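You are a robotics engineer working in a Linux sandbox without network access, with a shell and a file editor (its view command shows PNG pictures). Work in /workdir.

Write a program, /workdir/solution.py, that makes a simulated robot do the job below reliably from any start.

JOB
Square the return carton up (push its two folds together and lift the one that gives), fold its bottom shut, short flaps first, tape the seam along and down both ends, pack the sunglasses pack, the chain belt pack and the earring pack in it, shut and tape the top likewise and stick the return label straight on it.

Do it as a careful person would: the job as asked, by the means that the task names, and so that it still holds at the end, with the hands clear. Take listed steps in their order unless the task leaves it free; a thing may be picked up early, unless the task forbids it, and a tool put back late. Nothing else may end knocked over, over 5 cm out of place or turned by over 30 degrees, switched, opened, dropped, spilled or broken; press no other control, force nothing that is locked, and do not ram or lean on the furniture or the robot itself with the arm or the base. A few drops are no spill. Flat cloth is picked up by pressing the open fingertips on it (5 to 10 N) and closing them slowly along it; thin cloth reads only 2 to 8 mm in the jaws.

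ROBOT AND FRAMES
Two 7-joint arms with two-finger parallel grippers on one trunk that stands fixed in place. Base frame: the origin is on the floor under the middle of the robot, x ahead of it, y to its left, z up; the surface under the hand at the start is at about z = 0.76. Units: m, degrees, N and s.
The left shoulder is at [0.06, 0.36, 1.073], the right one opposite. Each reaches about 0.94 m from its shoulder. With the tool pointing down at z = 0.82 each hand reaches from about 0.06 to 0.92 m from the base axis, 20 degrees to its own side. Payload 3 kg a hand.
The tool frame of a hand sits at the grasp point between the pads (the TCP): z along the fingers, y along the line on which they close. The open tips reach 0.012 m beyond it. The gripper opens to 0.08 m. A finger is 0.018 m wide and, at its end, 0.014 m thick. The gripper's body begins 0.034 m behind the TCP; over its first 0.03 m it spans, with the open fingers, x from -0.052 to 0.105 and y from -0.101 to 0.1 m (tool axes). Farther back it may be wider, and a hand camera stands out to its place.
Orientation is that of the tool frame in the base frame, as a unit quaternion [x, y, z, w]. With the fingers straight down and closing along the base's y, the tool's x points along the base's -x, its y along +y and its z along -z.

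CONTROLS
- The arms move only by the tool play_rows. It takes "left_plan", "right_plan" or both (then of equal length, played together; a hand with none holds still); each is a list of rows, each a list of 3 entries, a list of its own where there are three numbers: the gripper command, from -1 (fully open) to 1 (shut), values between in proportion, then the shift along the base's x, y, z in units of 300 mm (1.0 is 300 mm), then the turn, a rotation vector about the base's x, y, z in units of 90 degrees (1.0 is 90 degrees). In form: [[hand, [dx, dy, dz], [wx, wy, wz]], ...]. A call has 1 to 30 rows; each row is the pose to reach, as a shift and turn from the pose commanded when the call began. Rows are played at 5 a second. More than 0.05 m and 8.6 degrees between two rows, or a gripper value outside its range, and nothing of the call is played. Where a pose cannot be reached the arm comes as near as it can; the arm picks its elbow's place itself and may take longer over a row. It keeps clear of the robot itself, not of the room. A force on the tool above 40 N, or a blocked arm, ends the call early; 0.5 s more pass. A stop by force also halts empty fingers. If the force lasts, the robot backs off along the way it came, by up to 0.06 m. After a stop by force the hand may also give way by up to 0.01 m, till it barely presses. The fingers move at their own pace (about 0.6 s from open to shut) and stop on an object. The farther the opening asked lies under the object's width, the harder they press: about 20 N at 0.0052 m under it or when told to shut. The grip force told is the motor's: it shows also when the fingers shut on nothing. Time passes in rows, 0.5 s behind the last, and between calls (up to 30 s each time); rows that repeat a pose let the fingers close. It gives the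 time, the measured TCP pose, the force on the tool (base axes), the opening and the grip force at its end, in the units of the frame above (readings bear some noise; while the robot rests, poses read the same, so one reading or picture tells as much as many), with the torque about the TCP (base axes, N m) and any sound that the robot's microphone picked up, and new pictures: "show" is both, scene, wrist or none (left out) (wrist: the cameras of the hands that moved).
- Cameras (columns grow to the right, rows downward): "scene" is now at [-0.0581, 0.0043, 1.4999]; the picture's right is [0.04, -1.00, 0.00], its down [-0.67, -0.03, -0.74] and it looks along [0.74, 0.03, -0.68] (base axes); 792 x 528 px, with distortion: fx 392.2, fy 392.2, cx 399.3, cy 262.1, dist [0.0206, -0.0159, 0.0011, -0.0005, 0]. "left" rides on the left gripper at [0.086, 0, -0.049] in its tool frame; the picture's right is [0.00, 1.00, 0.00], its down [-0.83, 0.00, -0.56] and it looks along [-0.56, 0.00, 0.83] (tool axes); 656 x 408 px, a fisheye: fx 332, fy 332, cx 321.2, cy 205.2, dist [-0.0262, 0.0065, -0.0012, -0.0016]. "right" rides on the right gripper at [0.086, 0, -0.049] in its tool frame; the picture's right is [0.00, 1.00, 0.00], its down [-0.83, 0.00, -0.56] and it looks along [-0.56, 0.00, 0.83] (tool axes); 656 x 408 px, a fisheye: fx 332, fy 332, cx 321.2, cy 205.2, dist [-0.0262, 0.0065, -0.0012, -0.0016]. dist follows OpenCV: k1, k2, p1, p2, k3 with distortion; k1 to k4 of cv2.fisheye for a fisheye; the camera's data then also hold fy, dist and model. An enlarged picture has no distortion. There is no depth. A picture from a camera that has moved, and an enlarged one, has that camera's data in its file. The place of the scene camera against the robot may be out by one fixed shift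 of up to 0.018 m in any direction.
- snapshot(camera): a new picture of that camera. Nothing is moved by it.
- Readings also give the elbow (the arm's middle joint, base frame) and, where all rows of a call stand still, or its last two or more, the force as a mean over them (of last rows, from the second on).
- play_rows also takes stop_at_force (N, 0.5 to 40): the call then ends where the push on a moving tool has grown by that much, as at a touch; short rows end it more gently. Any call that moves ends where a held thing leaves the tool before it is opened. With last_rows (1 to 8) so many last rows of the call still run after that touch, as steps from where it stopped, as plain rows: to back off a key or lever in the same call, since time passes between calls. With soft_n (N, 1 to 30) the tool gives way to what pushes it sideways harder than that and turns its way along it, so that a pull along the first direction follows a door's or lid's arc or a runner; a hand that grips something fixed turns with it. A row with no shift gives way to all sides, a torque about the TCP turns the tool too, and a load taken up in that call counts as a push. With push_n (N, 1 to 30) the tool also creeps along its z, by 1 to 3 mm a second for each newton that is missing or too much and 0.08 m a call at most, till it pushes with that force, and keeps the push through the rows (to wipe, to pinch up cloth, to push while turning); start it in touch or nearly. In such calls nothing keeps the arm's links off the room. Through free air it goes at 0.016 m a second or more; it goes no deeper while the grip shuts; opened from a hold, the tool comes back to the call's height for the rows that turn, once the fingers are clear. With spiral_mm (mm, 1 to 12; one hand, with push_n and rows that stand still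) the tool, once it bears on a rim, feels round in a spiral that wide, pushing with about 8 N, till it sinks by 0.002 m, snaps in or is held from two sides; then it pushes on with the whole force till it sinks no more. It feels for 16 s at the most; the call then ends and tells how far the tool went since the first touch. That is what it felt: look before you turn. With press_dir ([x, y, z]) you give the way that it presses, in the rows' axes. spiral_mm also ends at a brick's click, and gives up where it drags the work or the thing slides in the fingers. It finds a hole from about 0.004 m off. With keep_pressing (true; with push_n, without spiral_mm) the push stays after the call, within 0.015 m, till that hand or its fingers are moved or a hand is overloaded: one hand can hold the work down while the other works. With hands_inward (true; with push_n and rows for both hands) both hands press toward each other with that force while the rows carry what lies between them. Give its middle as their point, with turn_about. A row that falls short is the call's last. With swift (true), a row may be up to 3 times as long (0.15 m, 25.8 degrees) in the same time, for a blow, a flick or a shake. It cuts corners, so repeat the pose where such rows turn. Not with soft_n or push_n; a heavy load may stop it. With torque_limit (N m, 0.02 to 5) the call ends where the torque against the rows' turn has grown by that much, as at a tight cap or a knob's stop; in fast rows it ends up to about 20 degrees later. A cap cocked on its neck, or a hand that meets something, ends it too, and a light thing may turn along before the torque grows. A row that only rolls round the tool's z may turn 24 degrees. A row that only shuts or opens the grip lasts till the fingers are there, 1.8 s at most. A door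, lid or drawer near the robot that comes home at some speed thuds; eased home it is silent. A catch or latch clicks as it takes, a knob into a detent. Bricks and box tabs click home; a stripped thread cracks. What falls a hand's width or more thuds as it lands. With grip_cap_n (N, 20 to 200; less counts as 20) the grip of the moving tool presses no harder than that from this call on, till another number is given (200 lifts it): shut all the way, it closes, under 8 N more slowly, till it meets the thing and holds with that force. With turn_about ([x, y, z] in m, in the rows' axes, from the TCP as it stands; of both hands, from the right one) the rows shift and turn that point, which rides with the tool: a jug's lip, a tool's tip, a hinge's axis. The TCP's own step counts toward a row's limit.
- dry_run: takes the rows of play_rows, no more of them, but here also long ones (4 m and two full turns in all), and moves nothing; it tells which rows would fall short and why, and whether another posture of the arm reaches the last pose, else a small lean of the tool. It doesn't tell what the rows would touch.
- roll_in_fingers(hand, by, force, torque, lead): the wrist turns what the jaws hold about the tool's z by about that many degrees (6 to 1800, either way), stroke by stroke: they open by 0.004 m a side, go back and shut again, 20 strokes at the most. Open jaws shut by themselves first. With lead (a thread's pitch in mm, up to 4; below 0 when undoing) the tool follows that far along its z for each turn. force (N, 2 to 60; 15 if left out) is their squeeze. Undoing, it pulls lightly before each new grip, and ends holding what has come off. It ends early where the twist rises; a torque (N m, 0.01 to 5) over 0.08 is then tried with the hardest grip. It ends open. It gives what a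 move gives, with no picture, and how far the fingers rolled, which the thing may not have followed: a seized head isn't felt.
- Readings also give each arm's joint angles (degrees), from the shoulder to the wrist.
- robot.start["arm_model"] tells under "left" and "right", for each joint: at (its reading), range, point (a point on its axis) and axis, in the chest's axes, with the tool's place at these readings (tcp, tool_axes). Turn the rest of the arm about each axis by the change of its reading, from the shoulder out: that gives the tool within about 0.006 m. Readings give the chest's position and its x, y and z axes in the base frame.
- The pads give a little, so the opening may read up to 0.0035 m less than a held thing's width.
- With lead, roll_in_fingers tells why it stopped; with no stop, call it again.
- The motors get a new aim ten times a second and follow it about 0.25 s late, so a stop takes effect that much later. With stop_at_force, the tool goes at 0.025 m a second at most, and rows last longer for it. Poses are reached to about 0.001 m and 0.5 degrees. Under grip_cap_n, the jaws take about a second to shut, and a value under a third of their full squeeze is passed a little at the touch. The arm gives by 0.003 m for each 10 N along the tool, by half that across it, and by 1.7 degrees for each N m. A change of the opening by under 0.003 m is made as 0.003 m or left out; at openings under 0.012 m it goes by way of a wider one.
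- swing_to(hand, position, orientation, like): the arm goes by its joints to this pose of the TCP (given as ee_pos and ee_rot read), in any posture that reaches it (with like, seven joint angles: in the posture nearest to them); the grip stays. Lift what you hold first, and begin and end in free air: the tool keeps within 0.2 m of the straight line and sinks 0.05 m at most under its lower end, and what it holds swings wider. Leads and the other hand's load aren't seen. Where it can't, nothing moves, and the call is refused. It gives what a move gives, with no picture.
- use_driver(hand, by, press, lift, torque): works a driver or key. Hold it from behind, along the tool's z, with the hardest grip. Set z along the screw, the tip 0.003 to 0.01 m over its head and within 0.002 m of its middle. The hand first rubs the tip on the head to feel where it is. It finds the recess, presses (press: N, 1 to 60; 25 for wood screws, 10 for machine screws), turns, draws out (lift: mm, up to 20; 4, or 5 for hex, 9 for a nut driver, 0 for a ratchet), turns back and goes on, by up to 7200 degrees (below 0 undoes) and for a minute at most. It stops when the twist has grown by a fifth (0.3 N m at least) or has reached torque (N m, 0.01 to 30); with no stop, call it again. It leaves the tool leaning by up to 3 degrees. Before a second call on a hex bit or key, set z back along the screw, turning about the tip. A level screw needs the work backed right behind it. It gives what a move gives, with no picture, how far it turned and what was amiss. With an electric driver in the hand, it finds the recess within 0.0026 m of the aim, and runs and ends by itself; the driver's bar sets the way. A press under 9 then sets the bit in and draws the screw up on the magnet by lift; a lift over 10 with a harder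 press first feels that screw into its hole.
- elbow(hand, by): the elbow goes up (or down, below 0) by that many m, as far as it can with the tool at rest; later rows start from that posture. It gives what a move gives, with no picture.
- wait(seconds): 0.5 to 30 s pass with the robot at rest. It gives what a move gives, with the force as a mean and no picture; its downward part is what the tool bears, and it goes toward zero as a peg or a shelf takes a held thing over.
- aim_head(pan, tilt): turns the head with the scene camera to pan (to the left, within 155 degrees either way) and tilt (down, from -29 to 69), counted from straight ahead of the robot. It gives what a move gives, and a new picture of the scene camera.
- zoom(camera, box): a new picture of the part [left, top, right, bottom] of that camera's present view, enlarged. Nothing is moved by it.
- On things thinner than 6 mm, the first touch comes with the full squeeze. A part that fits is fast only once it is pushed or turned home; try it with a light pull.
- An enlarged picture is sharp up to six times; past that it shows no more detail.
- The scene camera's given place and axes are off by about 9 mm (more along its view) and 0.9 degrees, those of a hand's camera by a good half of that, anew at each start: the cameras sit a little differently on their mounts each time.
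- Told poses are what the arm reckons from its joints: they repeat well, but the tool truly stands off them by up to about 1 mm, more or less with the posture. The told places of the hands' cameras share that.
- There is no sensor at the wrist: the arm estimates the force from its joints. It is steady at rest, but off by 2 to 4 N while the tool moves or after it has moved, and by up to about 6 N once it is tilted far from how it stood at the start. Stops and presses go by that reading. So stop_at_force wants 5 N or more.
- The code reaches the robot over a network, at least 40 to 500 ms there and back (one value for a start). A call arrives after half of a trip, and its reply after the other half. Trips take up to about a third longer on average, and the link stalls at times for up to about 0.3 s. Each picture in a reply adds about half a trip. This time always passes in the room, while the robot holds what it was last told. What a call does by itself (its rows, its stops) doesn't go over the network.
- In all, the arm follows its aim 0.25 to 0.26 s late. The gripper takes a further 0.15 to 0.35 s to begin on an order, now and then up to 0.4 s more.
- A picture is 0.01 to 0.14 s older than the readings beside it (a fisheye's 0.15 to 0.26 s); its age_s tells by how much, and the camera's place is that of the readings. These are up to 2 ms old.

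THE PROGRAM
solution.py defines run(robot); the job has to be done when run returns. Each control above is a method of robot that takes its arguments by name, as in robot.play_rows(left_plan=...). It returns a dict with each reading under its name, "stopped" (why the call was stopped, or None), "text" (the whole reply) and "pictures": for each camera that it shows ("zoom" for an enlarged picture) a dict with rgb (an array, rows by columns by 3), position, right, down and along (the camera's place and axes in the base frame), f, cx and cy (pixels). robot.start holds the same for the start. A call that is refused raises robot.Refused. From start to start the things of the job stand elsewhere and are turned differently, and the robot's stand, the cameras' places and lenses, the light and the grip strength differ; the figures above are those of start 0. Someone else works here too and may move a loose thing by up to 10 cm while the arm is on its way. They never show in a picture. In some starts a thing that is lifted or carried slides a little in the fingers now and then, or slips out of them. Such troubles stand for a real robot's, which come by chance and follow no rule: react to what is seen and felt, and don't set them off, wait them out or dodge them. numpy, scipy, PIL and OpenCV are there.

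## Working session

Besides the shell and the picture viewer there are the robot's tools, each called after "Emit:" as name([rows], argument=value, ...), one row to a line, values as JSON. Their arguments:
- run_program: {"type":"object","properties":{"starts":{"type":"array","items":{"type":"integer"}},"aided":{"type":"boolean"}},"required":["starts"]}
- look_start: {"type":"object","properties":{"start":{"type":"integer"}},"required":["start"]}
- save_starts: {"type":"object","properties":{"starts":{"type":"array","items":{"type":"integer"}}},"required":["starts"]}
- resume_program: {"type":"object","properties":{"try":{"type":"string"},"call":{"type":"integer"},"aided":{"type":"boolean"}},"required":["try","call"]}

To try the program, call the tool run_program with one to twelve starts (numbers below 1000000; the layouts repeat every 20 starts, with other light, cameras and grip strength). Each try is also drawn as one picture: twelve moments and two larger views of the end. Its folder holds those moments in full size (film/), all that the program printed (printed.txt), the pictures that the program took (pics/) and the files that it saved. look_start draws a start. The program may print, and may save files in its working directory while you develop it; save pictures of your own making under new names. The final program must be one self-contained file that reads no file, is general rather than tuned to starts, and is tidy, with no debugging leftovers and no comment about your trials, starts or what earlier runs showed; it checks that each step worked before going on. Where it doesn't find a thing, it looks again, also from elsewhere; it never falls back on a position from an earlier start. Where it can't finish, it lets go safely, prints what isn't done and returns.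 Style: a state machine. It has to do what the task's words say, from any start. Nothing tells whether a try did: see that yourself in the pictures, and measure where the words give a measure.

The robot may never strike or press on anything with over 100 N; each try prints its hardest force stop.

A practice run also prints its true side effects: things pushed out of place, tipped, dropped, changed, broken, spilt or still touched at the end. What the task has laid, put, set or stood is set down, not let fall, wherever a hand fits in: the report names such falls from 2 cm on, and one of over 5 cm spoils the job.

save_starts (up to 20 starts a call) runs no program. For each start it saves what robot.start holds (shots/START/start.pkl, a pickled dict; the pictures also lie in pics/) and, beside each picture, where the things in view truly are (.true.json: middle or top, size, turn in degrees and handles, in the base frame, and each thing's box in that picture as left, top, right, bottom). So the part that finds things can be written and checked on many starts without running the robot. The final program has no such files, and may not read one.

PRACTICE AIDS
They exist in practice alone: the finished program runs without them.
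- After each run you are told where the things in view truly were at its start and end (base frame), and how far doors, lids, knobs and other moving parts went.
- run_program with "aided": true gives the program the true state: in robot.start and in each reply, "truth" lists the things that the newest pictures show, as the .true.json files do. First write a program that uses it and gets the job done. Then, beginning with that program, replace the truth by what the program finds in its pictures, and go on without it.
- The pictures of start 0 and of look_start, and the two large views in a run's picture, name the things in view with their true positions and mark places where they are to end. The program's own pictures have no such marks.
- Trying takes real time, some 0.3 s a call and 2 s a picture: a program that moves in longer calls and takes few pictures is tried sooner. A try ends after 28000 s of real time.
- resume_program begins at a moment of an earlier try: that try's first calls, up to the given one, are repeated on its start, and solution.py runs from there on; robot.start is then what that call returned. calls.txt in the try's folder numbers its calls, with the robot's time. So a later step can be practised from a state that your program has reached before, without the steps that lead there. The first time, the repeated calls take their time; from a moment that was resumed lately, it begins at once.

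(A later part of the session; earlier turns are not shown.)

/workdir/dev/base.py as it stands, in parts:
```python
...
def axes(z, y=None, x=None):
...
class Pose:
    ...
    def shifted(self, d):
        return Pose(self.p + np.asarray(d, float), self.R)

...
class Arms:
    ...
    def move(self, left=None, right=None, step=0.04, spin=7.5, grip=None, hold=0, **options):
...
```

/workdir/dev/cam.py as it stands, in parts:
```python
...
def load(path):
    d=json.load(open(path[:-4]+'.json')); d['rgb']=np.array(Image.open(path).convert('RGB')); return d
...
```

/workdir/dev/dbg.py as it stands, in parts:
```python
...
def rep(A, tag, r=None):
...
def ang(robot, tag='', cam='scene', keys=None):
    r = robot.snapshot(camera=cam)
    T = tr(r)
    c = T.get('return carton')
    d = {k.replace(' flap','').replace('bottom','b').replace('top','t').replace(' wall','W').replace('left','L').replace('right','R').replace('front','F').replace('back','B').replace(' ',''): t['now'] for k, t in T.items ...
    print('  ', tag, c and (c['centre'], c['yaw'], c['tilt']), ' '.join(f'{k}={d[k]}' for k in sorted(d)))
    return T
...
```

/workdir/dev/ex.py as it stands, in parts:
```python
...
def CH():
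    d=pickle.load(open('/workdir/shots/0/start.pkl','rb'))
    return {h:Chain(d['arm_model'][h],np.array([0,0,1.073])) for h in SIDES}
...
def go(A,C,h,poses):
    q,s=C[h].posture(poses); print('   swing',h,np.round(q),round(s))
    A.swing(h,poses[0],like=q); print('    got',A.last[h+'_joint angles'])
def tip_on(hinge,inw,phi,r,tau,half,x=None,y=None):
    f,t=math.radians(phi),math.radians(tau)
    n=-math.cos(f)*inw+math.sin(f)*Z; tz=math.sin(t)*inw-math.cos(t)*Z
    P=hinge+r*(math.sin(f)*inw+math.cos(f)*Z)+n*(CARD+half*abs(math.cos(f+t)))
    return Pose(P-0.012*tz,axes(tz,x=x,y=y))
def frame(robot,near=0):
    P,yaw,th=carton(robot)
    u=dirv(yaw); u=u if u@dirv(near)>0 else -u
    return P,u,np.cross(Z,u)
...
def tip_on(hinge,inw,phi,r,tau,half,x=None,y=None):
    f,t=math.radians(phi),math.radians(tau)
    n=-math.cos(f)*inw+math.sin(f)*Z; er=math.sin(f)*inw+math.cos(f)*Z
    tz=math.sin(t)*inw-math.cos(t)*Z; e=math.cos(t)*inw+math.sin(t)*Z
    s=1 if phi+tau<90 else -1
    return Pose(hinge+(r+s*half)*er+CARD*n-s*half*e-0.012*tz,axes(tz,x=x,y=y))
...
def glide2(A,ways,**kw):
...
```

```bash
cd /workdir; cat dev/e2.py; echo ------; cat dev/e4.py; echo -----; cat dev/e5.py; echo -----; cat dev/e8.py; echo -----; cat dev/e9.py
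```

```text
ROLLER=np.array([0.137,-0.051,0]); RR=0.0115
def gun_at(point,N,m,n):
    c,s=math.cos(math.radians(n)),math.sin(math.radians(n))
    xg=-c*N+s*m; yg=-s*N-c*m
    R=np.stack([xg,yg,np.cross(xg,yg)],1)
    return Pose(np.array(point)+RR*N-R@ROLLER,R)
def gun_true(robot,A,H):
    g=tr(robot.snapshot(camera='scene')).get('blue tape gun')
    if g:
        Gi=(A.pose('right')*H.inv()).inv()
        print('   gun off centre',np.round(Gi*g['centre'],4),'handle',np.round(Gi*g['handles'][0]-[-0.0935,-0.0175,0],4),g['tilt'])
def run(robot):
    A=Arms(robot)
    T=tr(robot.start)
    g=T['blue tape gun']; G=Pose(g['centre'],turn(Z,g['yaw']))
    t=math.radians(28)
    H=Pose([-0.047,-0.0175,-0.002],axes([math.sin(t),0,-math.cos(t)],x=X))
    A.swing('right',(G*H).shifted(Z*0.12),like=[-10,10,-10,120,0,60,-170]); print(A.last['right_joint angles'])
    A.move(right=(G*H).shifted(Z*0.06),grip={'right':0.045})
    A.move(right=G*H,step=0.01,hold=2); rep(A,'at')
    A.move(grip={'right':0},hold=5); rep(A,'grip'); print(A.last['right_gripper_force'])
    A.move(right=A.aim['right'].shifted(Z*0.15),step=0.015,hold=3,show='wrist'); rep(A,'lift'); print(A.last['right_ft_torque'])
    gun_true(robot,A,H)
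    c=T['return carton']
    P=np.array([c['centre'][0]+0.07,c['centre'][1]-0.1,0.773])
    A.swing('left',look_pose([P[0]-0.05,P[1]+0.26,0.88],P-X*0.05+Z*0.0,[0,0,-1]))
    m=-X
    A.move(right=[A.aim['right'].shifted(Z*0.1),gun_at(P+Z*0.1,Z,m,-10)*H],step=0.03,spin=6); rep(A,'above'); print(A.last['right_joint angles'])
    gun_true(robot,A,H)
    A.move(right=gun_at(P+Z*0.02,Z,m,-10)*H,step=0.02,hold=2); rep(A,'near')
    pic=robot.snapshot(camera='left')['pictures']['left']
    see=lambda: zoom_at(robot,'left',P-X*0.05+Z*0.02,0.12,pic)
    F0=A.force('right')
    for d in (0.006,0.003,0,-0.003,-0.006,-0.009,-0.012):
        A.move(right=gun_at(P+Z*d,Z,m,-10)*H,step=0.005,hold=2); rep(A,f'press {d}')
        if (A.force('right')-F0)[2]>7: break
    see()
    for s in (0.03,0.06,0.1):
        A.move(right=gun_at(P+Z*d+m*s,Z,m,-10)*H,step=0.008,hold=2); rep(A,f'roll {s}')
    see(); gun_true(robot,A,H)
    for n in (10,30):
        A.move(right=gun_at(P+Z*d+m*s,Z,m,n)*H,step=0.015,spin=4,hold=2); rep(A,f'tilt {n}')
    see(); gun_true(robot,A,H)
    A.move(right=gun_at(P+Z*0.02+m*s,Z,m,30)*H,step=0.005,spin=4,hold=2); rep(A,f'up'); see()
    A.move(right=gun_at(P+Z*0.04+m*(s+0.03),Z,m,50)*H,step=0.008,spin=4,hold=2); rep(A,f'up'); see()
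    A.move(right=gun_at(P+Z*0.07+m*(s+0.05),Z,m,70)*H,step=0.008,spin=4,hold=2); rep(A,f'up'); see()
    ang(robot)
------
LONG,SHORT,CARD=0.22,0.16,0.0035
def diamond(theta):
    th=math.radians(theta); d=math.sqrt(LONG**2+SHORT**2+2*LONG*SHORT*math.cos(th))
    b=math.degrees(math.asin(SHORT*math.sin(th)/d))
    return d,theta-b,b
def fold_hand(side,theta,t,w):
    """pose in the diagonal frame: x from left fold to right fold, z to the top layer; origin in the middle"""
    d,a,b=diamond(theta)
    s=1 if side=='left' else -1
    up,lo=(a,b) if side=='left' else (b,a)
    up,lo,tt=map(math.radians,(up,lo,t))
    zt=np.array([math.sin(tt),-math.cos(tt)]); yt=np.array([math.cos(tt),math.sin(tt)])
    nu=np.array([-math.sin(up),math.cos(up)]); nl=np.array([-math.sin(lo),-math.cos(lo)])
    if t>=90-math.degrees(lo):
        tip=np.linalg.solve(np.array([nl,nu]),[CARD,CARD-w*(nu@yt)])
    else:
        free=CARD*nl+zt*0.002
        tip=np.linalg.solve(np.array([yt,nu]),[CARD*(nl@yt),CARD-w*(nu@yt)])
        if t<45 or (tip-free)@zt<0: tip=free
    tcp=tip+yt*w/2-zt*0.012
    return Pose([s*(tcp[0]-d/2),0,tcp[1]],axes([s*zt[0],0,zt[1]],x=-Y))
def run(robot):
    A=Arms(robot)
    T=tr(robot.start)
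    c=T['return carton']
    C=Pose([c['centre'][0],c['centre'][1],TABLE],turn(Z,c['yaw']))
    cx,cy,cz=C.R.T
    def hand(side,x,z,tilt,w):
        s=1 if side=='left' else -1
        zz=s*cx*math.sin(math.radians(tilt))-Z*math.cos(math.radians(tilt))
        yy=s*cx*math.cos(math.radians(tilt))+Z*math.sin(math.radians(tilt))
        return Pose(C*[x,0,z]-0.012*zz+yy*w/2,axes(zz,x=-cy))
    L=hand('left',-0.11-0.01,0.0035,12,0.08); Rr=hand('right',0.27+0.01,0.009,16,0.08)
    A.move(L.shifted([0,0,0.1]),Rr.shifted([0,0,0.1]),grip={'left':0.08,'right':0.08})
    A.move([L.shifted(Z*0.03),L],[Rr.shifted(Z*0.03),Rr],step=0.02,hold=2); rep(A,'down')
    A.move(L.shifted(cx*0.016),Rr.shifted(-cx*0.016),step=0.004,hold=2); rep(A,'in')
    A.move(right=A.aim['right'].shifted(Z*0.025),step=0.005,hold=2); rep(A,'lift'); ang(robot)
    mid=C*[0.08,0,0]
    def both(theta,tl,trr,w,h,gam=0,roll=0,sq=0.0):
        D=Pose(mid+Z*h,C.R@turn(Y,-gam)@turn(X,-roll))
        return (D*fold_hand('left',theta,tl,w).shifted(X*sq)),(D*fold_hand('right',theta,trr,w).shifted(-X*sq))
    for th,tl,trr,w,h,gam,roll,sq in ((20,20,22,0.08,0.04,5,0,0.003),(30,28,26,0.06,0.06,3,0,0.002),(45,38,32,0.04,0.1,0,0,0.002),(60,50,42,0.025,0.14,0,0,0.001),(62,70,60,0.025,0.18,0,0,0.001),(66,90,90,0.025,0.23,0,0,0.001),(68,90,90,0.025,0.23,0,45,0.001),(70,90,90,0.025,0.22,0,90,0.001),(75,90,90,0.025,0.14,0,90,0.001),(90,90,90,0.025,0.135,0,90,0.001),(105,90,90,0.025,0.135,0,90,0.001),(120,90,90,0.025,0.135,0,90,0.001),(135,90,90,0.025,0.135,0,90,0.001),(110,90,90,0.025,0.13,0,90,0.001),(90,90,90,0.025,0.13,0,90,0.001),(70,90,90,0.025,0.13,0,90,0.001),(50,90,90,0.025,0.13,0,90,0.001)):
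        l,r=both(th,tl,trr,w,h,gam,roll,sq)
        A.move(l,r,step=0.012,spin=5,hold=1,grip={'left':w,'right':w}); rep(A,f'{th} {tl} {roll}'); ang(robot)
    print(A.last['left_joint angles'],A.last['right_joint angles'])
    A.move(A.aim['left'].shifted(-cx*0.04+Z*0.1),A.aim['right'].shifted(cx*0.04+Z*0.1)); robot.wait(seconds=3); T=ang(robot)
    robot.wait(seconds=20); T=ang(robot)
-----
import pickle
LONG,SHORT,CARD=0.22,0.16,0.0035
def CH():
    d=pickle.load(open('/workdir/shots/0/start.pkl','rb'))
    return {h:Chain(d['arm_model'][h],np.array([0,0,1.073])) for h in SIDES}
def dirv(a): return np.array([math.cos(math.radians(a)),math.sin(math.radians(a)),0])
def carton(robot):
    T=ang(robot); c=T['return carton']
    th=T['left wall']['now'] if 'left wall' in T else 180-T['back wall']['now']
    P=np.array(c['centre'])+0.08175*dirv(c['yaw']+th); P[2]=TABLE
    return P,c['yaw'],th
def go(A,C,h,poses):
    q,s=C[h].posture(poses); print('   swing',h,np.round(q),round(s))
    A.swing(h,poses[0],like=q); print('    got',A.last[h+'_joint angles'])
def tip_on(hinge,inw,phi,r,tau,half,x=None,y=None):
    f,t=math.radians(phi),math.radians(tau)
    n=-math.cos(f)*inw+math.sin(f)*Z; tz=math.sin(t)*inw-math.cos(t)*Z
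    P=hinge+r*(math.sin(f)*inw+math.cos(f)*Z)+n*(CARD+half*abs(math.cos(f+t)))
    return Pose(P-0.012*tz,axes(tz,x=x,y=y))
def run(robot):
    A=Arms(robot); C=CH()
    A.move(A.aim['left'].shifted([-0.05,0.15,0.15]),A.aim['right'].shifted([-0.05,-0.1,0.15]))
    P,yaw,th=carton(robot)
    u=dirv(yaw); v=np.cross(Z,u)
    # pinch the long flap on the far right with the right hand and drag round
    G=Pose(P+v*0.0818+Z*0.245,axes(-Z,x=u*1))
    dy=-45-yaw
    way=[G.turned(Z,-(180-dy)*k/8,P) for k in range(9)]
    go(A,C,'right',[G.shifted(Z*0.08)]+way[::2])
    A.move(right=G,grip={'right':0.05},step=0.02); A.move(grip={'right':0},hold=4); rep(A,'pinch')
    A.move(right=[w.shifted(Z*0.004) for w in way]+[way[-1]],step=0.02,spin=5,hold=1); rep(A,'turned')
    A.move(grip={'right':0.04},hold=3); A.move(right=A.aim['right'].shifted([0,-0.0,0.08])); A.move(right=A.aim['right'].shifted([-0.05,-0.2,0.02]))
    P,yaw,th=carton(robot)
    u=dirv(yaw); u=u if u[0]>0 else -u; v=np.cross(Z,u)
    ZS=0.131+0.0505-0.002
    def short(phi,r=0.042,back=0):
        return [tip_on(P+s*u*0.11+Z*ZS-v*0.015,-s*u,phi,r,40,0.014,x=v).shifted(s*u*back) for s in (-1,1)]
    phis=list(range(0,131,10))
    L,R=zip(*[short(p) for p in phis]); l0,r0=short(0,back=0.03)
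    go(A,C,'left',[l0.shifted(Z*0.06-u*0.03),l0,L[-1]]); go(A,C,'right',[r0.shifted(Z*0.06+u*0.03),r0,R[-1]])
    A.move(l0,r0,grip={'left':0,'right':0},step=0.02,show='scene'); rep(A,'at')
    for a,b in ((0,5),(5,9),(9,12),(12,14)):
        A.move(list(L[a:b]),list(R[a:b]),step=0.01,hold=1); rep(A,f'short {phis[b-1]}'); ang(robot)
    A.move([short(90)[0],short(70)[0].shifted(Z*0.01),l0.shifted(Z*0.06-u*0.03)],[short(90)[1],short(70)[1].shifted(Z*0.01),r0.shifted(Z*0.06+u*0.03)],step=0.015)
    P,yaw,th=carton(robot)
    u=dirv(yaw); u=u if u[0]>0 else -u; v=np.cross(Z,u)
    def long(phi,r=0.045,back=0):
        return [tip_on(P+s*v*0.08+Z*(ZS+0.0035),-s*v,phi,r,45,0.009,x=s*v).shifted(s*v*back) for s in (1,-1)]
    phis=list(range(0,91,10))
    L,R=zip(*[long(p) for p in phis]); l0,r0=long(0,back=0.03)
    go(A,C,'right',[r0.shifted(Z*0.08-v*0.03),r0,R[-1]]); go(A,C,'left',[l0.shifted(Z*0.08+v*0.03),l0,L[-1]])
    A.move(l0,r0,grip={'left':0.08,'right':0.08},step=0.02,show='scene'); rep(A,'at')
    for a,b in ((0,5),(5,8),(8,10)):
        A.move(list(L[a:b]),list(R[a:b]),step=0.01,hold=1); rep(A,f'long {phis[b-1]}'); ang(robot)
    A.move(L[-1].shifted(-Z*0.004),R[-1].shifted(-Z*0.004),step=0.002,hold=2); rep(A,'press'); ang(robot)
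    A.move([L[6],l0.shifted(Z*0.08+v*0.03)],[R[6],r0.shifted(Z*0.08-v*0.03)],step=0.015)
    carton(robot)
-----
def run(robot):
    A=Arms(robot); C=CH()
    P,u,v=frame(robot)
    ZS=0.131+0.0505-0.002
    t=math.radians(20); tz=v*math.sin(t)-Z*math.cos(t)
    def holdp(h): return Pose(P+Z*(ZS+CARD+0.003+h)-0.012*tz,axes(tz,x=v))
    def long(s,phi,t,r=0.055,back=0):
        return tip_on(P+s*v*0.08+Z*(ZS+0.0035),-s*v,phi,r,t,0.008,x=s*v-Z).shifted(s*v*back)
    go(A,C,'right',[holdp(0.14),holdp(0)])
    l0=long(1,0,70,back=0.03)
    go(A,C,'left',[l0.shifted(Z*0.05+v*0.05),l0,long(1,60,70),long(1,90,45)])
    A.move(l0,holdp(0.045),grip={'right':0.08,'left':0.08},step=0.02,hold=1); rep(A,'over')
    ph=np.radians(np.r_[np.linspace(62,102,8),102])
    glide(A,'right',[holdp(0.078*math.cos(f)) for f in ph],[min(0.08,2*(0.11-0.076*math.sin(f))) for f in ph]); rep(A,'hold'); ang(robot)
    for a in ((0,10,20),(30,40),(50,58)):
        A.move(left=[long(1,p,70) for p in a],step=0.008,hold=1); rep(A,f'long {a}'); ang(robot)
    r0=long(-1,0,45,back=0.03)
    A.move(right=[holdp(0.0),holdp(0.03).shifted(-v*0.01),holdp(0.11).shifted(-v*0.03)],step=0.015); rep(A,'out'); ang(robot)
    go(A,C,'right',[r0.shifted(Z*0.08-v*0.03),r0,long(-1,90,45)])
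    A.move(right=r0,step=0.02,grip={'right':0.08}); ang(robot)
    A.move([long(1,p,t) for p,t in ((58,70),(62,66),(66,62),(70,58),(74,55))],[long(-1,p,45) for p in (0,10,20,30,40)],step=0.01,hold=1); rep(A,'both'); ang(robot)
    A.move([long(1,p,t) for p,t in ((78,55),(82,55),(86,55),(90,55),(93,55))],[long(-1,p,t) for p,t in ((50,45),(60,48),(70,52),(80,55),(93,55))],step=0.01,hold=1); rep(A,'both'); ang(robot)
    A.move(*[[long(s,p,55) for p in (80,70,60,50,40)]+[long(s,40,55).shifted(Z*0.05+s*v*0.1)] for s in (1,-1)],step=0.012)
    P,u,v=frame(robot)
    t=math.radians(35); tz=u*math.sin(t)-Z*math.cos(t)
    def strad(h): return Pose(P-u*0.05+Z*(ZS+2*CARD+0.005+h)-0.012*tz,axes(tz,x=u))
    go(A,C,'left',[strad(0.1),strad(0)])
    A.move(left=strad(0.05),step=0.02)
    ph=np.radians(np.r_[np.linspace(45,93,10),93,93])
    glide(A,'left',[strad(0.056*math.cos(f)) for f in ph],[min(0.08,2*(0.08-0.056*math.sin(f))) for f in ph],show='scene'); rep(A,'straddle'); ang(robot)
-----
def run(robot):
    A=Arms(robot); C=CH()
    P,u,v=frame(robot,-90)
    ZL=0.131+0.0505+0.0015
    def th(h,phi,cz,pi=0.0015,po=0.0015):
        s=-1 if h=='left' else 1
        p,g=thumb(P+s*u*0.11+s*v*0.08+Z*ZL,-s*u,s*v,phi,0,-1,pi,po)
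        return p.shifted(Z*cz),g
    for h,s in (('left',-1),('right',1)):
        p,g=th(h,0,0.02,0.008,0.012)
        go(A,C,h,[p.shifted(s*u*0.07+Z*0.03),p,th(h,44,-0.003)[0],finger(P+s*u*0.11+s*v*0.08+Z*ZL,-s*u,s*v,90,95,55,0.07,-1)[0]]); A.gap[h]=g
    A.move(*[[th(h,0,0.02,0.008,0.012)[0].shifted(s*u*k) for k in (0.06,0)] for h,s in (('left',-1),('right',1))],step=0.012,hold=1,show='scene'); rep(A,'over'); ang(robot)
    for cz in (0.002,-0.004):
        A.move(*[th(h,0,cz,0.008,0.012)[0] for h in SIDES],step=0.005,hold=2); rep(A,f'cz {cz}'); ang(robot)
    for ph in (((0,0.006,0.008),(0,0.004,0.004),(0,),(4,),(8,),(12,),(16,),(20,)),[(p,) for p in range(24,45,4)]):
        ph=list(ph)+[ph[-1]]*2
        glide2(A,{h:[th(h,p[0],-0.002,*p[1:]) for p in ph] for h in SIDES},show='scene'); rep(A,f'phi {ph[-1]}'); ang(robot)
    def fi(h,phi,rho,p,g,lift=0):
        s=-1 if h=='left' else 1
        return finger(P+s*u*0.11+s*v*0.08+Z*ZL,-s*u,s*v,phi,rho,p,g,-1,lift=lift)
    print(A.aim['left'].gap(fi('left',44,100,15,0.041)[0]))
    for ph in (((45,98,18,.041),(46,95,23,.041),(47,92,28,.041),(48,90,34,.044),(49,90,40,.048),(50,90,46,.052),(52,90,52,.058)),((56,90,55,.064),(62,91,55,.07),(68,92,55,.07),(74,93,55,.07)),((80,94,55,.07),(86,95,55,.07),(92,96,55,.07))):
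        ph=list(ph)+[ph[-1]]*2
        glide2(A,{h:[fi(h,*p) for p in ph] for h in SIDES},show='scene'); rep(A,f'phi {ph[-1]}'); ang(robot)
    A.move(*[[fi(h,p,95,55,0.07,l)[0] for p,l in ((80,0),(65,0),(50,0),(45,0.015))]+[fi(h,45,95,55,0.07,0.015)[0].shifted(Z*0.04+s*u*0.12)] for h,s in (('left',-1),('right',1))],step=0.012); rep(A,'out')
    P,u,v=frame(robot,-90)
    t=math.radians(35); tz=u*math.sin(t)-Z*math.cos(t)
    def strad(h): return Pose(P-u*0.05+Z*(ZL+0.005+h)-0.012*tz,axes(tz,x=u))
    go(A,C,'left',[strad(0.12).shifted(-u*0.05),strad(0)])
    A.move(left=[strad(0.08),strad(0.058)],grip={'left':0.08},step=0.02); ang(robot)
    r=0.058
    for ph in ((40,45,50,55,60,65,70,70),(75,80,85,90,93,93,93)):
        ph=np.radians(ph)
        glide2(A,{'left':[(strad(r*math.cos(f)+CARD*math.sin(f)),min(0.08,2*(0.08-r*math.sin(f)+CARD*math.cos(f)))) for f in ph]},show='scene'); rep(A,'straddle'); ang(robot)
```

View /workdir/start0/pics/000_scene.png

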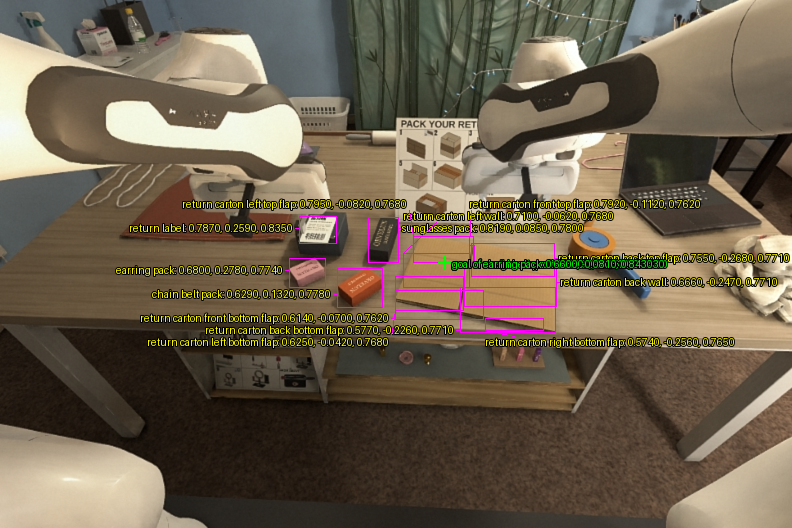

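```bash
cd /workdir; cat dev/truth.py dev/mk.sh dev/last.sh dev/mont.py; ls shots/4 shots/4/pics; python3 -c "
import json
d=json.load(open('shots/4/pics/000_scene.true.json'))
print(json.dumps(d)[:6000])
"; ls runs/019_start4; cat runs/019_start4/printed.txt | cut -c1-260 | tail -30
```

```text
import json,glob,numpy as np
def things(s):
    T={}
    for f in sorted(glob.glob(f'/workdir/shots/{s}/pics/*.true.json')):
        for t in json.load(open(f))['things']: T.setdefault(t['name'],t)
    return T
#!/bin/bash
cd /workdir; cat dev/base.py dev/chain.py dev/dbg.py dev/ex.py "$@" > solution.py; python -c "import ast;ast.parse(open('solution.py').read())"
#!/bin/bash
ls -d /workdir/runs/* | tail -${1:-1} | head -1
import sys
from PIL import Image, ImageDraw
def mont(files,out,cols=2,w=792):
    ims=[]
    for f in files:
        im=Image.open(f).convert('RGB'); s=w/im.width
        im=im.resize((w,int(im.height*s)),Image.LANCZOS)
        d=ImageDraw.Draw(im); t=f.split('/')[-1][:-4]; d.rectangle([0,0,7*len(t),12],fill=(0,0,0)); d.text((1,0),t,fill=(255,255,0)); ims.append(im)
    h=max(i.height for i in ims); rows=(len(ims)+cols-1)//cols
    W=Image.new('RGB',(w*cols,h*rows))
    for i,im in enumerate(ims): W.paste(im,((i%cols)*w,(i//cols)*h))
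    W.save(out)
if __name__=='__main__':
    mont(sys.argv[4:],sys.argv[1],int(sys.argv[2]),int(sys.argv[3]))
shots/4:
pics
start.pkl

shots/4/pics:
000_left.json
000_left.png
000_left.true.json
000_right.json
000_right.png
000_right.true.json
000_scene.json
000_scene.png
000_scene.true.json
{"time_s": 0.0, "things": [{"name": "return carton", "centre": [0.576, -0.169, 0.762], "size": [0.22, 0.101, 0.004], "yaw": -93.0, "tilt": 0, "foot_top_z": [0.76, 0.763]}, {"name": "sunglasses pack", "centre": [0.717, 0.073, 0.78], "size": [0.055, 0.15, 0.04], "yaw": -89.0, "tilt": 0, "foot_top_z": [0.76, 0.8], "box": [359, 206, 377, 246]}, {"name": "return carton inside", "top": [0.531, -0.167, 0.843], "size": [0.208, 0.148], "yaw": -93.0}, {"name": "chain belt pack", "centre": [0.533, 0.075, 0.778], "size": [0.056, 0.095, 0.036], "yaw": 137.0, "tilt": 0, "foot_top_z": [0.76, 0.796], "box": [347, 252, 385, 287]}, {"name": "earring pack", "centre": [0.537, 0.192, 0.774], "size": [0.052, 0.075, 0.028], "yaw": -92.0, "tilt": 0, "foot_top_z": [0.76, 0.788], "box": [313, 257, 336, 283]}, {"name": "return label", "centre": [0.673, 0.253, 0.835], "size": [0.076, 0.114, 0.0], "yaw": -119.0, "tilt": 0, "foot_top_z": [0.834, 0.836], "box": [284, 207, 328, 239]}, {"name": "return carton back wall", "centre": [0.567, -0.329, 0.771], "moves": "turns", "axis": [-1.0, 0.05, 0.0], "pivot": [0.562, -0.439, 0.769], "now": 178.0, "shut_open": [90.0, 0.0], "box": [464, 246, 547, 275]}, {"name": "return carton back top flap", "centre": [0.659, -0.334, 0.771], "handles": [[0.691, -0.335, 0.771]], "moves": "turns", "axis": [0.05, 1.0, 0.0], "pivot": [0.618, -0.331, 0.771], "now": 0.0, "shut_open": [90.0, 0.0], "box": [462, 228, 536, 248]}, {"name": "return carton back bottom flap", "centre": [0.476, -0.324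, 0.771], "handles": [[0.442, -0.358, 0.771]], "moves": "turns", "axis": [-0.05, -1.0, 0.0], "pivot": [0.517, -0.326, 0.771], "now": 0.0, "shut_open": [90.0, 0.0], "box": [469, 272, 554, 298]}, {"name": "return carton right bottom flap", "centre": [0.478, -0.354, 0.765], "handles": [[0.448, -0.327, 0.764]], "moves": "turns", "axis": [0.05, 1.0, -0.03], "pivot": [0.519, -0.356, 0.765], "now": -0.0, "shut_open": [90.0, 0.0], "box": [494, 297, 528, 298]}, {"name": "return carton front top flap", "centre": [0.667, -0.174, 0.762], "handles": [[0.699, -0.176, 0.762]], "moves": "turns", "axis": [-0.05, -1.0, 0.0], "pivot": [0.626, -0.172, 0.762], "now": 0.0, "shut_open": [90.0, 0.0], "box": [462, 231, 465, 247]}, {"name": "return carton left wall", "centre": [0.577, -0.139, 0.768], "moves": "turns", "axis": [-1.0, 0.05, 0.0], "pivot": [0.573, -0.219, 0.769], "now": 2.0, "shut_open": [90.0, 0.0], "box": [412, 248, 468, 271]}, {"name": "blue tape gun", "centre": [0.654, -0.563, 0.789], "size": [0.307, 0.125, 0.058], "yaw": 19.0, "tilt": 0, "foot_top_z": [0.76, 0.818], "handles": [[0.572, -0.609, 0.789]], "box": [543, 196, 621, 272]}, {"name": "return carton front bottom flap", "centre": [0.484, -0.164, 0.762], "handles": [[0.454, -0.127, 0.762]], "moves": "turns", "axis": [0.05, 1.0, 0.0], "pivot": [0.525, -0.167, 0.762], "now": 0.0, "shut_open": [90.0, 0.0], "box": [413, 274, 493, 298]}, {"name": "return carton left top flap", "centre": [0.664, -0.144, 0.768], "handles": [[0.697, -0.145, 0.768]], "moves": "turns", "axis": [0.05, 1.0, -0.03], "pivot": [0.624, -0.141, 0.768], "now": 0.0, "shut_open": [90.0, 0.0], "box": [413, 229, 464, 248]}, {"name": "return carton left bottom flap", "centre": [0.49, -0.135, 0.768], "handles": [[0.456, -0.159, 0.769]], "moves": "turns", "axis": [-0.05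, -1.0, 0.03], "pivot": [0.53, -0.137, 0.768], "now": 0.0, "shut_open": [90.0, 0.0], "box": [413, 271, 471, 294]}]}
calls.txt
film
film.png
pics
printed.txt
solution.py
cz 0.002 t=162.5 rt=15 | l [0.467 -0.100 0.990] F[0.6 -2.1 7.3] o0.0601 | r [0.634 -0.274 0.988] F[0.6 1.5 4.1] o0.0599
    ([0.632, -0.191, 0.891], 90.0, 90) BW=92.7 Bb=-0.6 Bt=0.2 Fb=-1.4 LW=87.3 Lb=77.5 Lt=-0.0 RW=87.3 Rb=72.9 Rt=-0.0
cz -0.004 t=164.9 rt=19 | l [0.467 -0.101 0.986] F[1.9 -5.2 11.9] o0.0594 | r [0.633 -0.274 0.985] F[-0.9 1.5 9.4] o0.0588
    ([0.632, -0.191, 0.891], 90.0, 90) BW=92.7 Bb=-1.3 Bt=0.3 Fb=-1.4 LW=87.3 Lb=78.7 Lt=-0.0 RW=87.3 Rb=78.0 Rt=-0.0
phi (20,) t=169.0 rt=26 | l [0.481 -0.100 0.984] F[-0.2 -3.8 4.3] o0.0536 | r [0.619 -0.274 0.986] F[2.5 3.7 6.8] o0.0530
    ([0.634, -0.189, 0.891], 91.0, 90) BW=89.8 Bb=14.8 Bt=2.3 Fb=18.9 LW=90.2 Lb=80.9 Lt=-0.0 RW=90.2 Rb=85.7 Rt=-0.0
phi (44,) t=172.5 rt=33 | l [0.487 -0.101 0.982] F[-24.9 -0.3 6.0] o0.0536 | r [0.607 -0.278 0.984] F[26.5 5.5 15.9] o0.0517
    ([0.633, -0.194, 0.892], 88.0, 90) BW=90.7 Bb=39.0 Bt=0.5 Fb=41.2 LW=89.3 Lb=88.4 Lt=-0.0 RW=89.3 Rb=93.8 Rt=-0.0
(0.0019982410044706617, 0.8293480234169269)
phi (52, 90, 52, 0.058) t=176.2 rt=39 | l [0.512 -0.095 0.981] F[5.3 -28.8 0.7] o0.0567 | r [0.585 -0.275 0.978] F[-8.3 29.7 1.6] o0.0585
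    ([0.631, -0.199, 0.894], 81.0, 89) BW=92.5 Bb=43.8 Bt=0.7 Fb=47.8 LW=87.5 Lb=88.8 Lt=-0.0 RW=87.5 Rb=99.7 Rt=-0.0
phi (74, 93, 55, 0.07) t=178.4 rt=43 | l [0.514 -0.098 0.982] F[-1.3 -4.1 4.2] o0.0697 | r [0.583 -0.274 0.981] F[-2.5 5.3 10.4] o0.0685 STOP stopped in row 3 (left hand): the force on the tool passed its limit at 48 N (the readings are from after the stop); t
    ([0.633, -0.202, 0.892], 80.0, 90) BW=92.4 Bb=40.7 Bt=1.2 Fb=45.3 LW=87.6 Lb=88.7 Lt=-0.0 RW=87.6 Rb=96.6 Rt=-0.0
Traceback (most recent call last):
  File "solution.py", line 342, in run
    glide2(A,{h:[fi(h,*p) for p in ph] for h in SIDES},show='scene'); rep(A,f'phi {ph[-1]}'); ang(robot)
    ~~~~~~^^^^^^^^^^^^^^^^^^^^^^^^^^^^^^^^^^^^^^^^^^^^^^^^^^^^^^^^^^
  File "solution.py", line 288, in glide2
    A.last=A.robot.play_rows(**plans,**kw)
           ~~~~~~~~~~~~~~~~~^^^^^^^^^^^^^^
Refused: row 1 steps farther than a row can; nothing moved
```

```bash
cd /workdir; python3 -c "
import pickle
d=pickle.load(open('shots/0/start.pkl','rb'))
for h in ('left','right'): print(h,d['arm_model'][h])
print(d.keys())
"
cat > dev/e10.py <<'EOF'
def run(robot):
    A=Arms(robot); C=CH()
    P,u,v=frame(robot,-90)   # u ~ -y, v ~ +x (far)
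    ZS=0.1795; ZL=ZS+0.0035
    def man(phi,up=0): return Pose(P+v*0.05+Z*(ZS+0.08*math.cos(math.radians(phi))+0.002+up),axes(-Z,x=v))
    gp=lambda phi: 2*(0.11-0.08*math.sin(math.radians(phi)))-0.029
    def near(phi,t=50,r=0.066,back=0): return tip_on(P-v*0.08+Z*ZL,v,phi,r,t,0.00875,x=-v+Z).shifted(-v*back)
    A.move(grip={'right':0.02,'left':0.05},hold=2)
    go(A,C,'right',[man(63,0.09),man(92)])
    l0=near(0,back=0.03)
    go(A,C,'left',[l0.shifted(-v*0.04+Z*0.04),l0,near(50),near(90)])
    A.move(l0,man(63,0.03),step=0.02,hold=1,show='scene'); rep(A,'over')
    A.move(right=man(63),step=0.01,hold=1); rep(A,'in'); ang(robot)
    A.move(grip={'right':gp(63)+0.008},hold=3); rep(A,'spread'); print(A.last['right_gripper_force']); ang(robot)
    ph=[66,70,74,78,82,86,90,92,92,92]
    glide2(A,{'right':[(man(p),gp(p)+0.007) for p in ph]},show='scene'); rep(A,'down'); print(A.last['right_gripper_force']); ang(robot)
    for a in ((0,5,10,15),(20,30,40),(50,60,65)):
        A.move(left=[near(p) for p in a],step=0.008,hold=1,show='scene'); rep(A,f'near {a}'); ang(robot)
    A.move(grip={'right':0.015},hold=2); rep(A,'shut'); ang(robot)
    def far(phi,r=0.06,back=0): return tip_on(P+v*0.08+Z*ZL,-v,phi,r,5,0.00875,x=v).shifted(v*back)
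    A.move(right=[man(90,0.11)],step=0.02); rep(A,'up')
    A.move([near(p,50,0.055) for p in (70,80,90)]+[near(90,50,0.055).shifted(-Z*0.003)],[far(0,back=0.025).shifted(Z*0.05)]*3+[far(0,back=0.025)],step=0.015,hold=1,grip={'right':0.05},show='scene'); rep(A,'press'); ang(robot)
    for a in ((0,5,10,15),(20,30,40),(50,60,70),(80,90)):
        A.move(right=[far(p) for p in a],step=0.008,hold=1,show='scene'); rep(A,f'far {a}'); ang(robot)
    A.move([near(p,50,0.055) for p in (75,60,45)]+[near(40,50,0.055).shifted(Z*0.04-v*0.08)],[far(p) for p in (75,60,45)]+[far(40).shifted(Z*0.1+v*0.03)],step=0.012,show='scene'); rep(A,'out'); ang(robot)
EOF
dev/mk.sh dev/e10.py
```

```text
left {'at': [7.28, -23.2, 8.96, 139.23, 3.91, 63.75, 13.76], 'range': [[-164.0, 164.0], [-99.0, 99.0], [-164.0, 164.0], [6.0, 174.0], [-164.0, 164.0], [-33.0, 179.0], [-209.0, 119.0]], 'point': [[0.06, 0.36, 0.0], [0.06, 0.36, 0.0], [-0.0635, 0.3758, 0.2905], [0.0092, 0.3535, 0.3226], [0.3777, 0.2572, 0.2266], [0.3777, 0.2572, 0.2266], [0.4632, 0.2362, 0.1196]], 'axis': [[0.0, 0.0, -1.0], [0.1268, 0.9919, 0.0], [0.3907, -0.0499, -0.9192], [0.2673, 0.9617, 0.0614], [-0.8711, 0.2139, 0.4421], [0.2386, 0.9711, 0.0002], [-0.0002, -0.0001, 1.0]], 'slides': [False, False, False, False, False, False, False], 'tcp': [0.4632, 0.2363, 0.0196], 'tool_axes': [[-1.0, 0.0007, -0.0002], [0.0007, 1.0, 0.0001], [0.0002, 0.0001, -1.0]]}
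right {'at': [13.78, 2.28, 4.62, 117.85, -0.21, 59.87, 18.59], 'range': [[-164.0, 164.0], [-99.0, 99.0], [-164.0, 164.0], [6.0, 174.0], [-164.0, 164.0], [-33.0, 179.0], [-209.0, 119.0]], 'point': [[0.06, -0.36, 0.0], [0.06, -0.36, 0.0], [0.0722, -0.357, 0.3158], [0.1504, -0.331, 0.3125], [0.5047, -0.2127, 0.1911], [0.5047, -0.2127, 0.1911], [0.5882, -0.1848, 0.0841]], 'axis': [[0.0, 0.0, 1.0], [-0.2382, 0.9712, 0.0], [0.0386, 0.0095, 0.9992], [-0.3156, 0.9489, 0.0032], [0.8202, 0.2745, -0.5019], [-0.3174, 0.9483, 0.0001], [0.0, 0.0001, -1.0]], 'slides': [False, False, False, False, False, False, False], 'tcp': [0.5882, -0.1848, -0.0159], 'tool_axes': [[-1.0, 0.0014, 0.0], [0.0014, 1.0, 0.0001], [0.0, 0.0001, -1.0]]}
dict_keys(['stopped', 'text', 'time', 'left_ee_pos', 'left_ee_rot', 'left_ft_force', 'left_ft_torque', 'left_opening', 'left_gripper_force', 'left_joint angles', 'left_elbow', 'right_ee_pos', 'right_ee_rot', 'right_ft_force', 'right_ft_torque', 'right_opening', 'right_gripper_force', 'right_joint angles', 'right_elbow', 'chest position', 'chest axes', 'head pan, tilt', 'pictures', 'arm_model'])
```

Emit:
resume_program(try="runs/017_start4", call=82, aided=true)

```text
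start 4: the program ran to its end; ended at 201 s after 32 calls; force stops 1, the hardest at 46 N; side effects: none; picture: runs/020_start4/film.png
truly, at the start (base frame, m): return carton middle [0.576, -0.169, 0.762], turned -93.0 degrees; sunglasses pack middle [0.717, 0.073, 0.78], turned -89.0 degrees; return carton inside top [0.531, -0.167, 0.843], turned -93.0 degrees; chain belt pack middle [0.533, 0.075, 0.778], turned 137.0 degrees; earring pack middle [0.537, 0.192, 0.774], turned -92.0 degrees; return label middle [0.673, 0.253, 0.835], turned -119.0 degrees; return carton back wall middle [0.567, -0.329, 0.771], turned to 178.0 degrees (shut 90.0, open 0.0); return carton back top flap middle [0.659, -0.334, 0.771], turned to 0.0 degrees (shut 90.0, open 0.0); return carton back bottom flap middle [0.476, -0.324, 0.771], turned to 0.0 degrees (shut 90.0, open 0.0); return carton right bottom flap middle [0.478, -0.354, 0.765], turned to -0.0 degrees (shut 90.0, open 0.0); return carton front top flap middle [0.667, -0.174, 0.762], turned to 0.0 degrees (shut 90.0, open 0.0); return carton left wall middle [0.577, -0.139, 0.768], turned to 2.0 degrees (shut 90.0, open 0.0); blue tape gun middle [0.654, -0.563, 0.789], turned 19.0 degrees; return carton front bottom flap middle [0.484, -0.164, 0.762], turned to 0.0 degrees (shut 90.0, open 0.0); return carton left top flap middle [0.664, -0.144, 0.768], turned to 0.0 degrees (shut 90.0, open 0.0); return carton left bottom flap middle [0.49, -0.135, 0.768], turned to 0.0 degrees (shut 90.0, open 0.0)
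truly, at the end (base frame, m): return carton middle [0.575, -0.185, 0.891], turned 90.0 degrees; sunglasses pack middle [0.717, 0.073, 0.78], turned -89.0 degrees; chain belt pack middle [0.533, 0.075, 0.778], turned 137.0 degrees; earring pack middle [0.537, 0.192, 0.774], turned -92.0 degrees; return label middle [0.673, 0.253, 0.835], turned -119.0 degrees; return carton front bottom flap middle [0.572, -0.185, 0.983], turned to 1.4 degrees (shut 90.0, open 0.0); return carton back bottom flap middle [0.41, -0.182, 0.979], turned to 1.4 degrees (shut 90.0, open 0.0); return carton back wall middle [0.411, -0.182, 0.887], turned to 90.9 degrees (shut 90.0, open 0.0); return carton left bottom flap middle [0.492, -0.26, 0.955], turned to 62.8 degrees (shut 90.0, open 0.0); return carton right bottom flap middle [0.491, -0.109, 0.953], turned to 65.5 degrees (shut 90.0, open 0.0); return carton left wall middle [0.492, -0.296, 0.889], turned to 89.1 degrees (shut 90.0, open 0.0); return carton right wall middle [0.493, -0.072, 0.889], turned to 89.1 degrees (shut 90.0, open 0.0); return carton back top flap middle [0.414, -0.182, 0.796], turned to 0.6 degrees (shut 90.0, open 0.0); return carton front top flap middle [0.578, -0.185, 0.8], turned to -0.6 degrees (shut 90.0, open 0.0); return carton right top flap middle [0.496, -0.072, 0.802], turned to -0.0 degrees (shut 90.0, open 0.0); leaflet middle [0.92, -0.2, 0.893], turned -90.0 degrees
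truly, parts that move: return carton back wall turns from 90 (shut) to 0 (open) degrees: 178 at the start, 90.2 to 178 on the way, 90.9 at the end; return carton back top flap turns from 90 (shut) to 0 (open) degrees: 0 at the start, -0.3 to 5.7 on the way, 0.6 at the end; return carton back bottom flap turns from 90 (shut) to 0 (open) degrees: 0 at the start, -0.1 to 5.8 on the way, 1.4 at the end; return carton right bottom flap turns from 90 (shut) to 0 (open) degrees: -0 at the start, -0 to 77.7 on the way, 65.5 at the end; return carton front top flap turns from 90 (shut) to 0 (open) degrees: 0 at the start, -0.6 to 0 on the way, -0.6 at the end; return carton left wall turns from 90 (shut) to 0 (open) degrees: 2 at the start, 2 to 89.8 on the way, 89.1 at the end; return carton front bottom flap turns from 90 (shut) to 0 (open) degrees: 0 at the start, -1.4 to 5.5 on the way, 1.4 at the end; return carton left top flap turns from 90 (shut) to 0 (open) degrees: 0 at the start, 0 to 0 on the way, -0 at the end
rt by 0.007 m and 0.0 degrees)
    ([0.635, -0.187, 0.891], 92.0, 90) BW=92.1 Bb=-0.1 Bt=-0.3 Fb=-1.4 LW=87.9 Lb=76.1 Lt=-0.0 RW=87.9 Rb=77.7 Rt=-0.0
near (50, 60, 65) t=173.9 rt=31 | l [0.426 -0.187 1.019] F[2.0 2.0 0.4] o0.0501 | r [0.601 -0.187 0.945] F[-0.6 -0.2 13.3] o0.0279 left hand out of reach, approached as far as the arm can: row 1 (row 1: the arm would meet the other arm; short by 0.005 m and 0.0 degrees)
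    ([0.635, -0.187, 0.891], 92.0, 90) BW=92.1 Bb=-0.1 Bt=-0.3 Fb=-1.4 LW=87.9 Lb=76.1 Lt=-0.0 RW=87.9 Rb=77.7 Rt=-0.0
shut t=176.8 rt=35 | l [0.426 -0.187 1.018] F[2.7 2.3 1.3] o0.0501 | r [0.600 -0.187 0.939] F[-1.3 1.7 0.3] o0.0147
    ([0.635, -0.187, 0.891], 92.0, 90) BW=92.2 Bb=-0.1 Bt=-0.3 Fb=-1.4 LW=87.8 Lb=65.1 Lt=-0.0 RW=87.8 Rb=65.6 Rt=-0.0
up t=179.6 rt=38 | l [0.426 -0.187 1.018] F[2.8 2.4 1.4] o0.0501 | r [0.600 -0.187 1.052] F[-0.4 -0.9 0.3] o0.0147
press t=182.9 rt=41 | l [0.422 -0.186 0.992] F[3.2 3.2 1.9] o0.0501 | r [0.668 -0.187 1.023] F[-1.5 1.8 1.6] o0.0497
    ([0.635, -0.187, 0.891], 92.0, 90) BW=92.2 Bb=-0.1 Bt=-0.3 Fb=-1.4 LW=87.8 Lb=62.8 Lt=-0.0 RW=87.8 Rb=65.6 Rt=-0.0
far (0, 5, 10, 15) t=186.3 rt=45 | l [0.422 -0.186 0.992] F[3.6 3.0 1.9] o0.0501 | r [0.626 -0.186 1.022] F[1.3 1.4 -0.3] o0.0497
    ([0.616, -0.191, 0.893], 90.0, 90) BW=92.5 Bb=-0.1 Bt=0.2 Fb=0.4 LW=87.5 Lb=62.8 Lt=-0.0 RW=87.5 Rb=65.5 Rt=-0.0
far (20, 30, 40) t=189.3 rt=51 | l [0.418 -0.187 0.992] F[-4.6 1.9 0.8] o0.0501 | r [0.601 -0.187 1.011] F[7.6 1.7 3.2] o0.0497
    ([0.602, -0.184, 0.905], 90.0, 95) BW=90.2 Bb=5.6 Bt=2.3 Fb=5.2 LW=89.8 Lb=62.9 Lt=-0.0 RW=89.8 Rb=65.5 Rt=-0.0
far (50, 60, 70) t=192.6 rt=58 | l [0.405 -0.192 0.994] F[-28.3 3.0 3.8] o0.0501 | r [0.587 -0.188 0.988] F[33.4 2.0 6.3] o0.0497
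    ([0.58, -0.185, 0.891], 90.0, 90) BW=90.2 Bb=5.8 Bt=5.7 Fb=5.5 LW=89.8 Lb=63.1 Lt=-0.0 RW=89.8 Rb=65.5 Rt=-0.0
far (80, 90) t=195.0 rt=63 | l [0.403 -0.192 0.995] F[-2.3 1.2 0.1] o0.0501 | r [0.587 -0.189 0.987] F[5.7 1.6 1.2] o0.0497 STOP stopped in row 4 (right hand): the force on the tool passed its limit at 46 N (the readings are from after the stop); the commanded pose is now the measured one
    ([0.579, -0.185, 0.892], 89.0, 90) BW=90.2 Bb=5.5 Bt=1.5 Fb=4.8 LW=89.8 Lb=62.8 Lt=-0.0 RW=89.8 Rb=65.5 Rt=-0.0
out t=200.0 rt=71 | l [0.305 -0.192 1.071] F[0.4 1.3 -0.7] o0.0501 | r [0.627 -0.188 1.108] F[0.1 2.0 -0.9] o0.0497
    ([0.575, -0.185, 0.891], 90.0, 91) BW=90.9 Bb=1.4 Bt=0.6 Fb=1.4 LW=89.1 Lb=62.8 Lt=-0.0 RW=89.1 Rb=65.5 Rt=-0.0
```

```bash
cd /workdir; head -20 runs/020_start4/printed.txt | cut -c1-330; ls runs/020_start4/pics | grep png | tr '\n' ' '
```

```text
    ([0.632, -0.191, 0.891], 90.0, 90) BW=92.7 Bb=-0.1 Bt=0.1 Fb=-1.4 LW=87.3 Lb=62.7 Lt=-0.0 RW=87.3 Rb=65.5 Rt=-0.0
   swing right [   7.    4.   11.  115.   -1.   62. -162.] 30
    got [8.2, 3.5, 9.7, 114.8, -0.5, 61.6, -162.1]
   swing left [ 68.  10.   1. 115. -63.  53. -71.] 29
    got [66.0, 10.3, 2.8, 115.2, -63.6, 53.4, -71.2]
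over t=159.3 rt=9 | l [0.422 -0.187 1.018] F[2.4 0.8 0.3] o0.0501 | r [0.600 -0.187 1.008] F[-0.5 0.7 0.1] o0.0204
in t=161.3 rt=11 | l [0.422 -0.187 1.018] F[2.3 0.8 0.4] o0.0501 | r [0.600 -0.187 0.978] F[-0.4 0.8 1.1] o0.0204
    ([0.632, -0.191, 0.891], 90.0, 90) BW=92.7 Bb=-0.1 Bt=0.1 Fb=-1.4 LW=87.3 Lb=62.7 Lt=-0.0 RW=87.3 Rb=65.5 Rt=-0.0
spread t=164.3 rt=15 | l [0.422 -0.187 1.018] F[2.4 1.1 0.5] o0.0501 | r [0.601 -0.187 0.982] F[-0.9 0.9 5.4] o0.0538
0.1
    ([0.633, -0.186, 0.891], 92.0, 90) BW=92.3 Bb=-0.1 Bt=0.0 Fb=-1.4 LW=87.6 Lb=59.9 Lt=-0.0 RW=87.6 Rb=62.7 Rt=-0.0
down t=167.9 rt=21 | l [0.422 -0.187 1.019] F[2.4 1.4 1.0] o0.0501 | r [0.601 -0.187 0.945] F[-0.5 -0.1 13.4] o0.0278
0.0
    ([0.635, -0.187, 0.891], 92.0, 90) BW=92.1 Bb=-0.1 Bt=-0.3 Fb=-1.4 LW=87.9 Lb=76.1 Lt=-0.0 RW=87.9 Rb=77.6 Rt=-0.0
near (0, 5, 10, 15) t=169.9 rt=25 | l [0.426 -0.186 1.018] F[2.1 1.9 0.5] o0.0501 | r [0.601 -0.187 0.945] F[-0.7 -0.1 13.7] o0.0278 left hand out of reach, approached as far as the arm can: row 1 (row 1: the arm would meet the other arm; short by 0.004 m and 0.0 degrees)
    ([0.635, -0.187, 0.891], 92.0, 90) BW=92.1 Bb=-0.1 Bt=-0.3 Fb=-1.4 LW=87.9 Lb=76.1 Lt=-0.0 RW=87.9 Rb=77.7 Rt=-0.0
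near (20, 30, 40) t=171.9 rt=28 | l [0.426 -0.187 1.019] F[2.2 2.0 0.3] o0.0501 | r [0.601 -0.187 0.945] F[-0.4 -0.1 13.4] o0.0278 left hand out of reach, approached as far as the arm can: row 1 (row 1: the arm would meet the other arm; short by 0.007 m and 0.0 degrees)
    ([0.635, -0.187, 0.891], 92.0, 90) BW=92.1 Bb=-0.1 Bt=-0.3 Fb=-1.4 LW=87.9 Lb=76.1 Lt=-0.0 RW=87.9 Rb=77.7 Rt=-0.0
near (50, 60, 65) t=173.9 rt=31 | l [0.426 -0.187 1.019] F[2.0 2.0 0.4] o0.0501 | r [0.601 -0.187 0.945] F[-0.6 -0.2 13.3] o0.0279 left hand out of reach, approached as far as the arm can: row 1 (row 1: the arm would meet the other arm; short by 0.005 m and 0.0 degrees)
    ([0.635, -0.187, 0.891], 92.0, 90) BW=92.1 Bb=-0.1 Bt=-0.3 Fb=-1.4 LW=87.9 Lb=76.1 Lt=-0.0 RW=87.9 Rb=77.7 Rt=-0.0
111_scene.png 112_scene.png 116_scene.png 118_scene.png 120_scene.png 121_scene.png 122_scene.png 123_scene.png 124_scene.png 125_scene.png 126_scene.png 127_scene.png 128_scene.png 130_scene.png 132_scene.png 133_scene.png 134_scene.png 135_scene.png 136_scene.png 137_scene.png 138_scene.png 139_scene.png 140_scene.png 141_scene.png 142_scene.png 143_scene.png 
```

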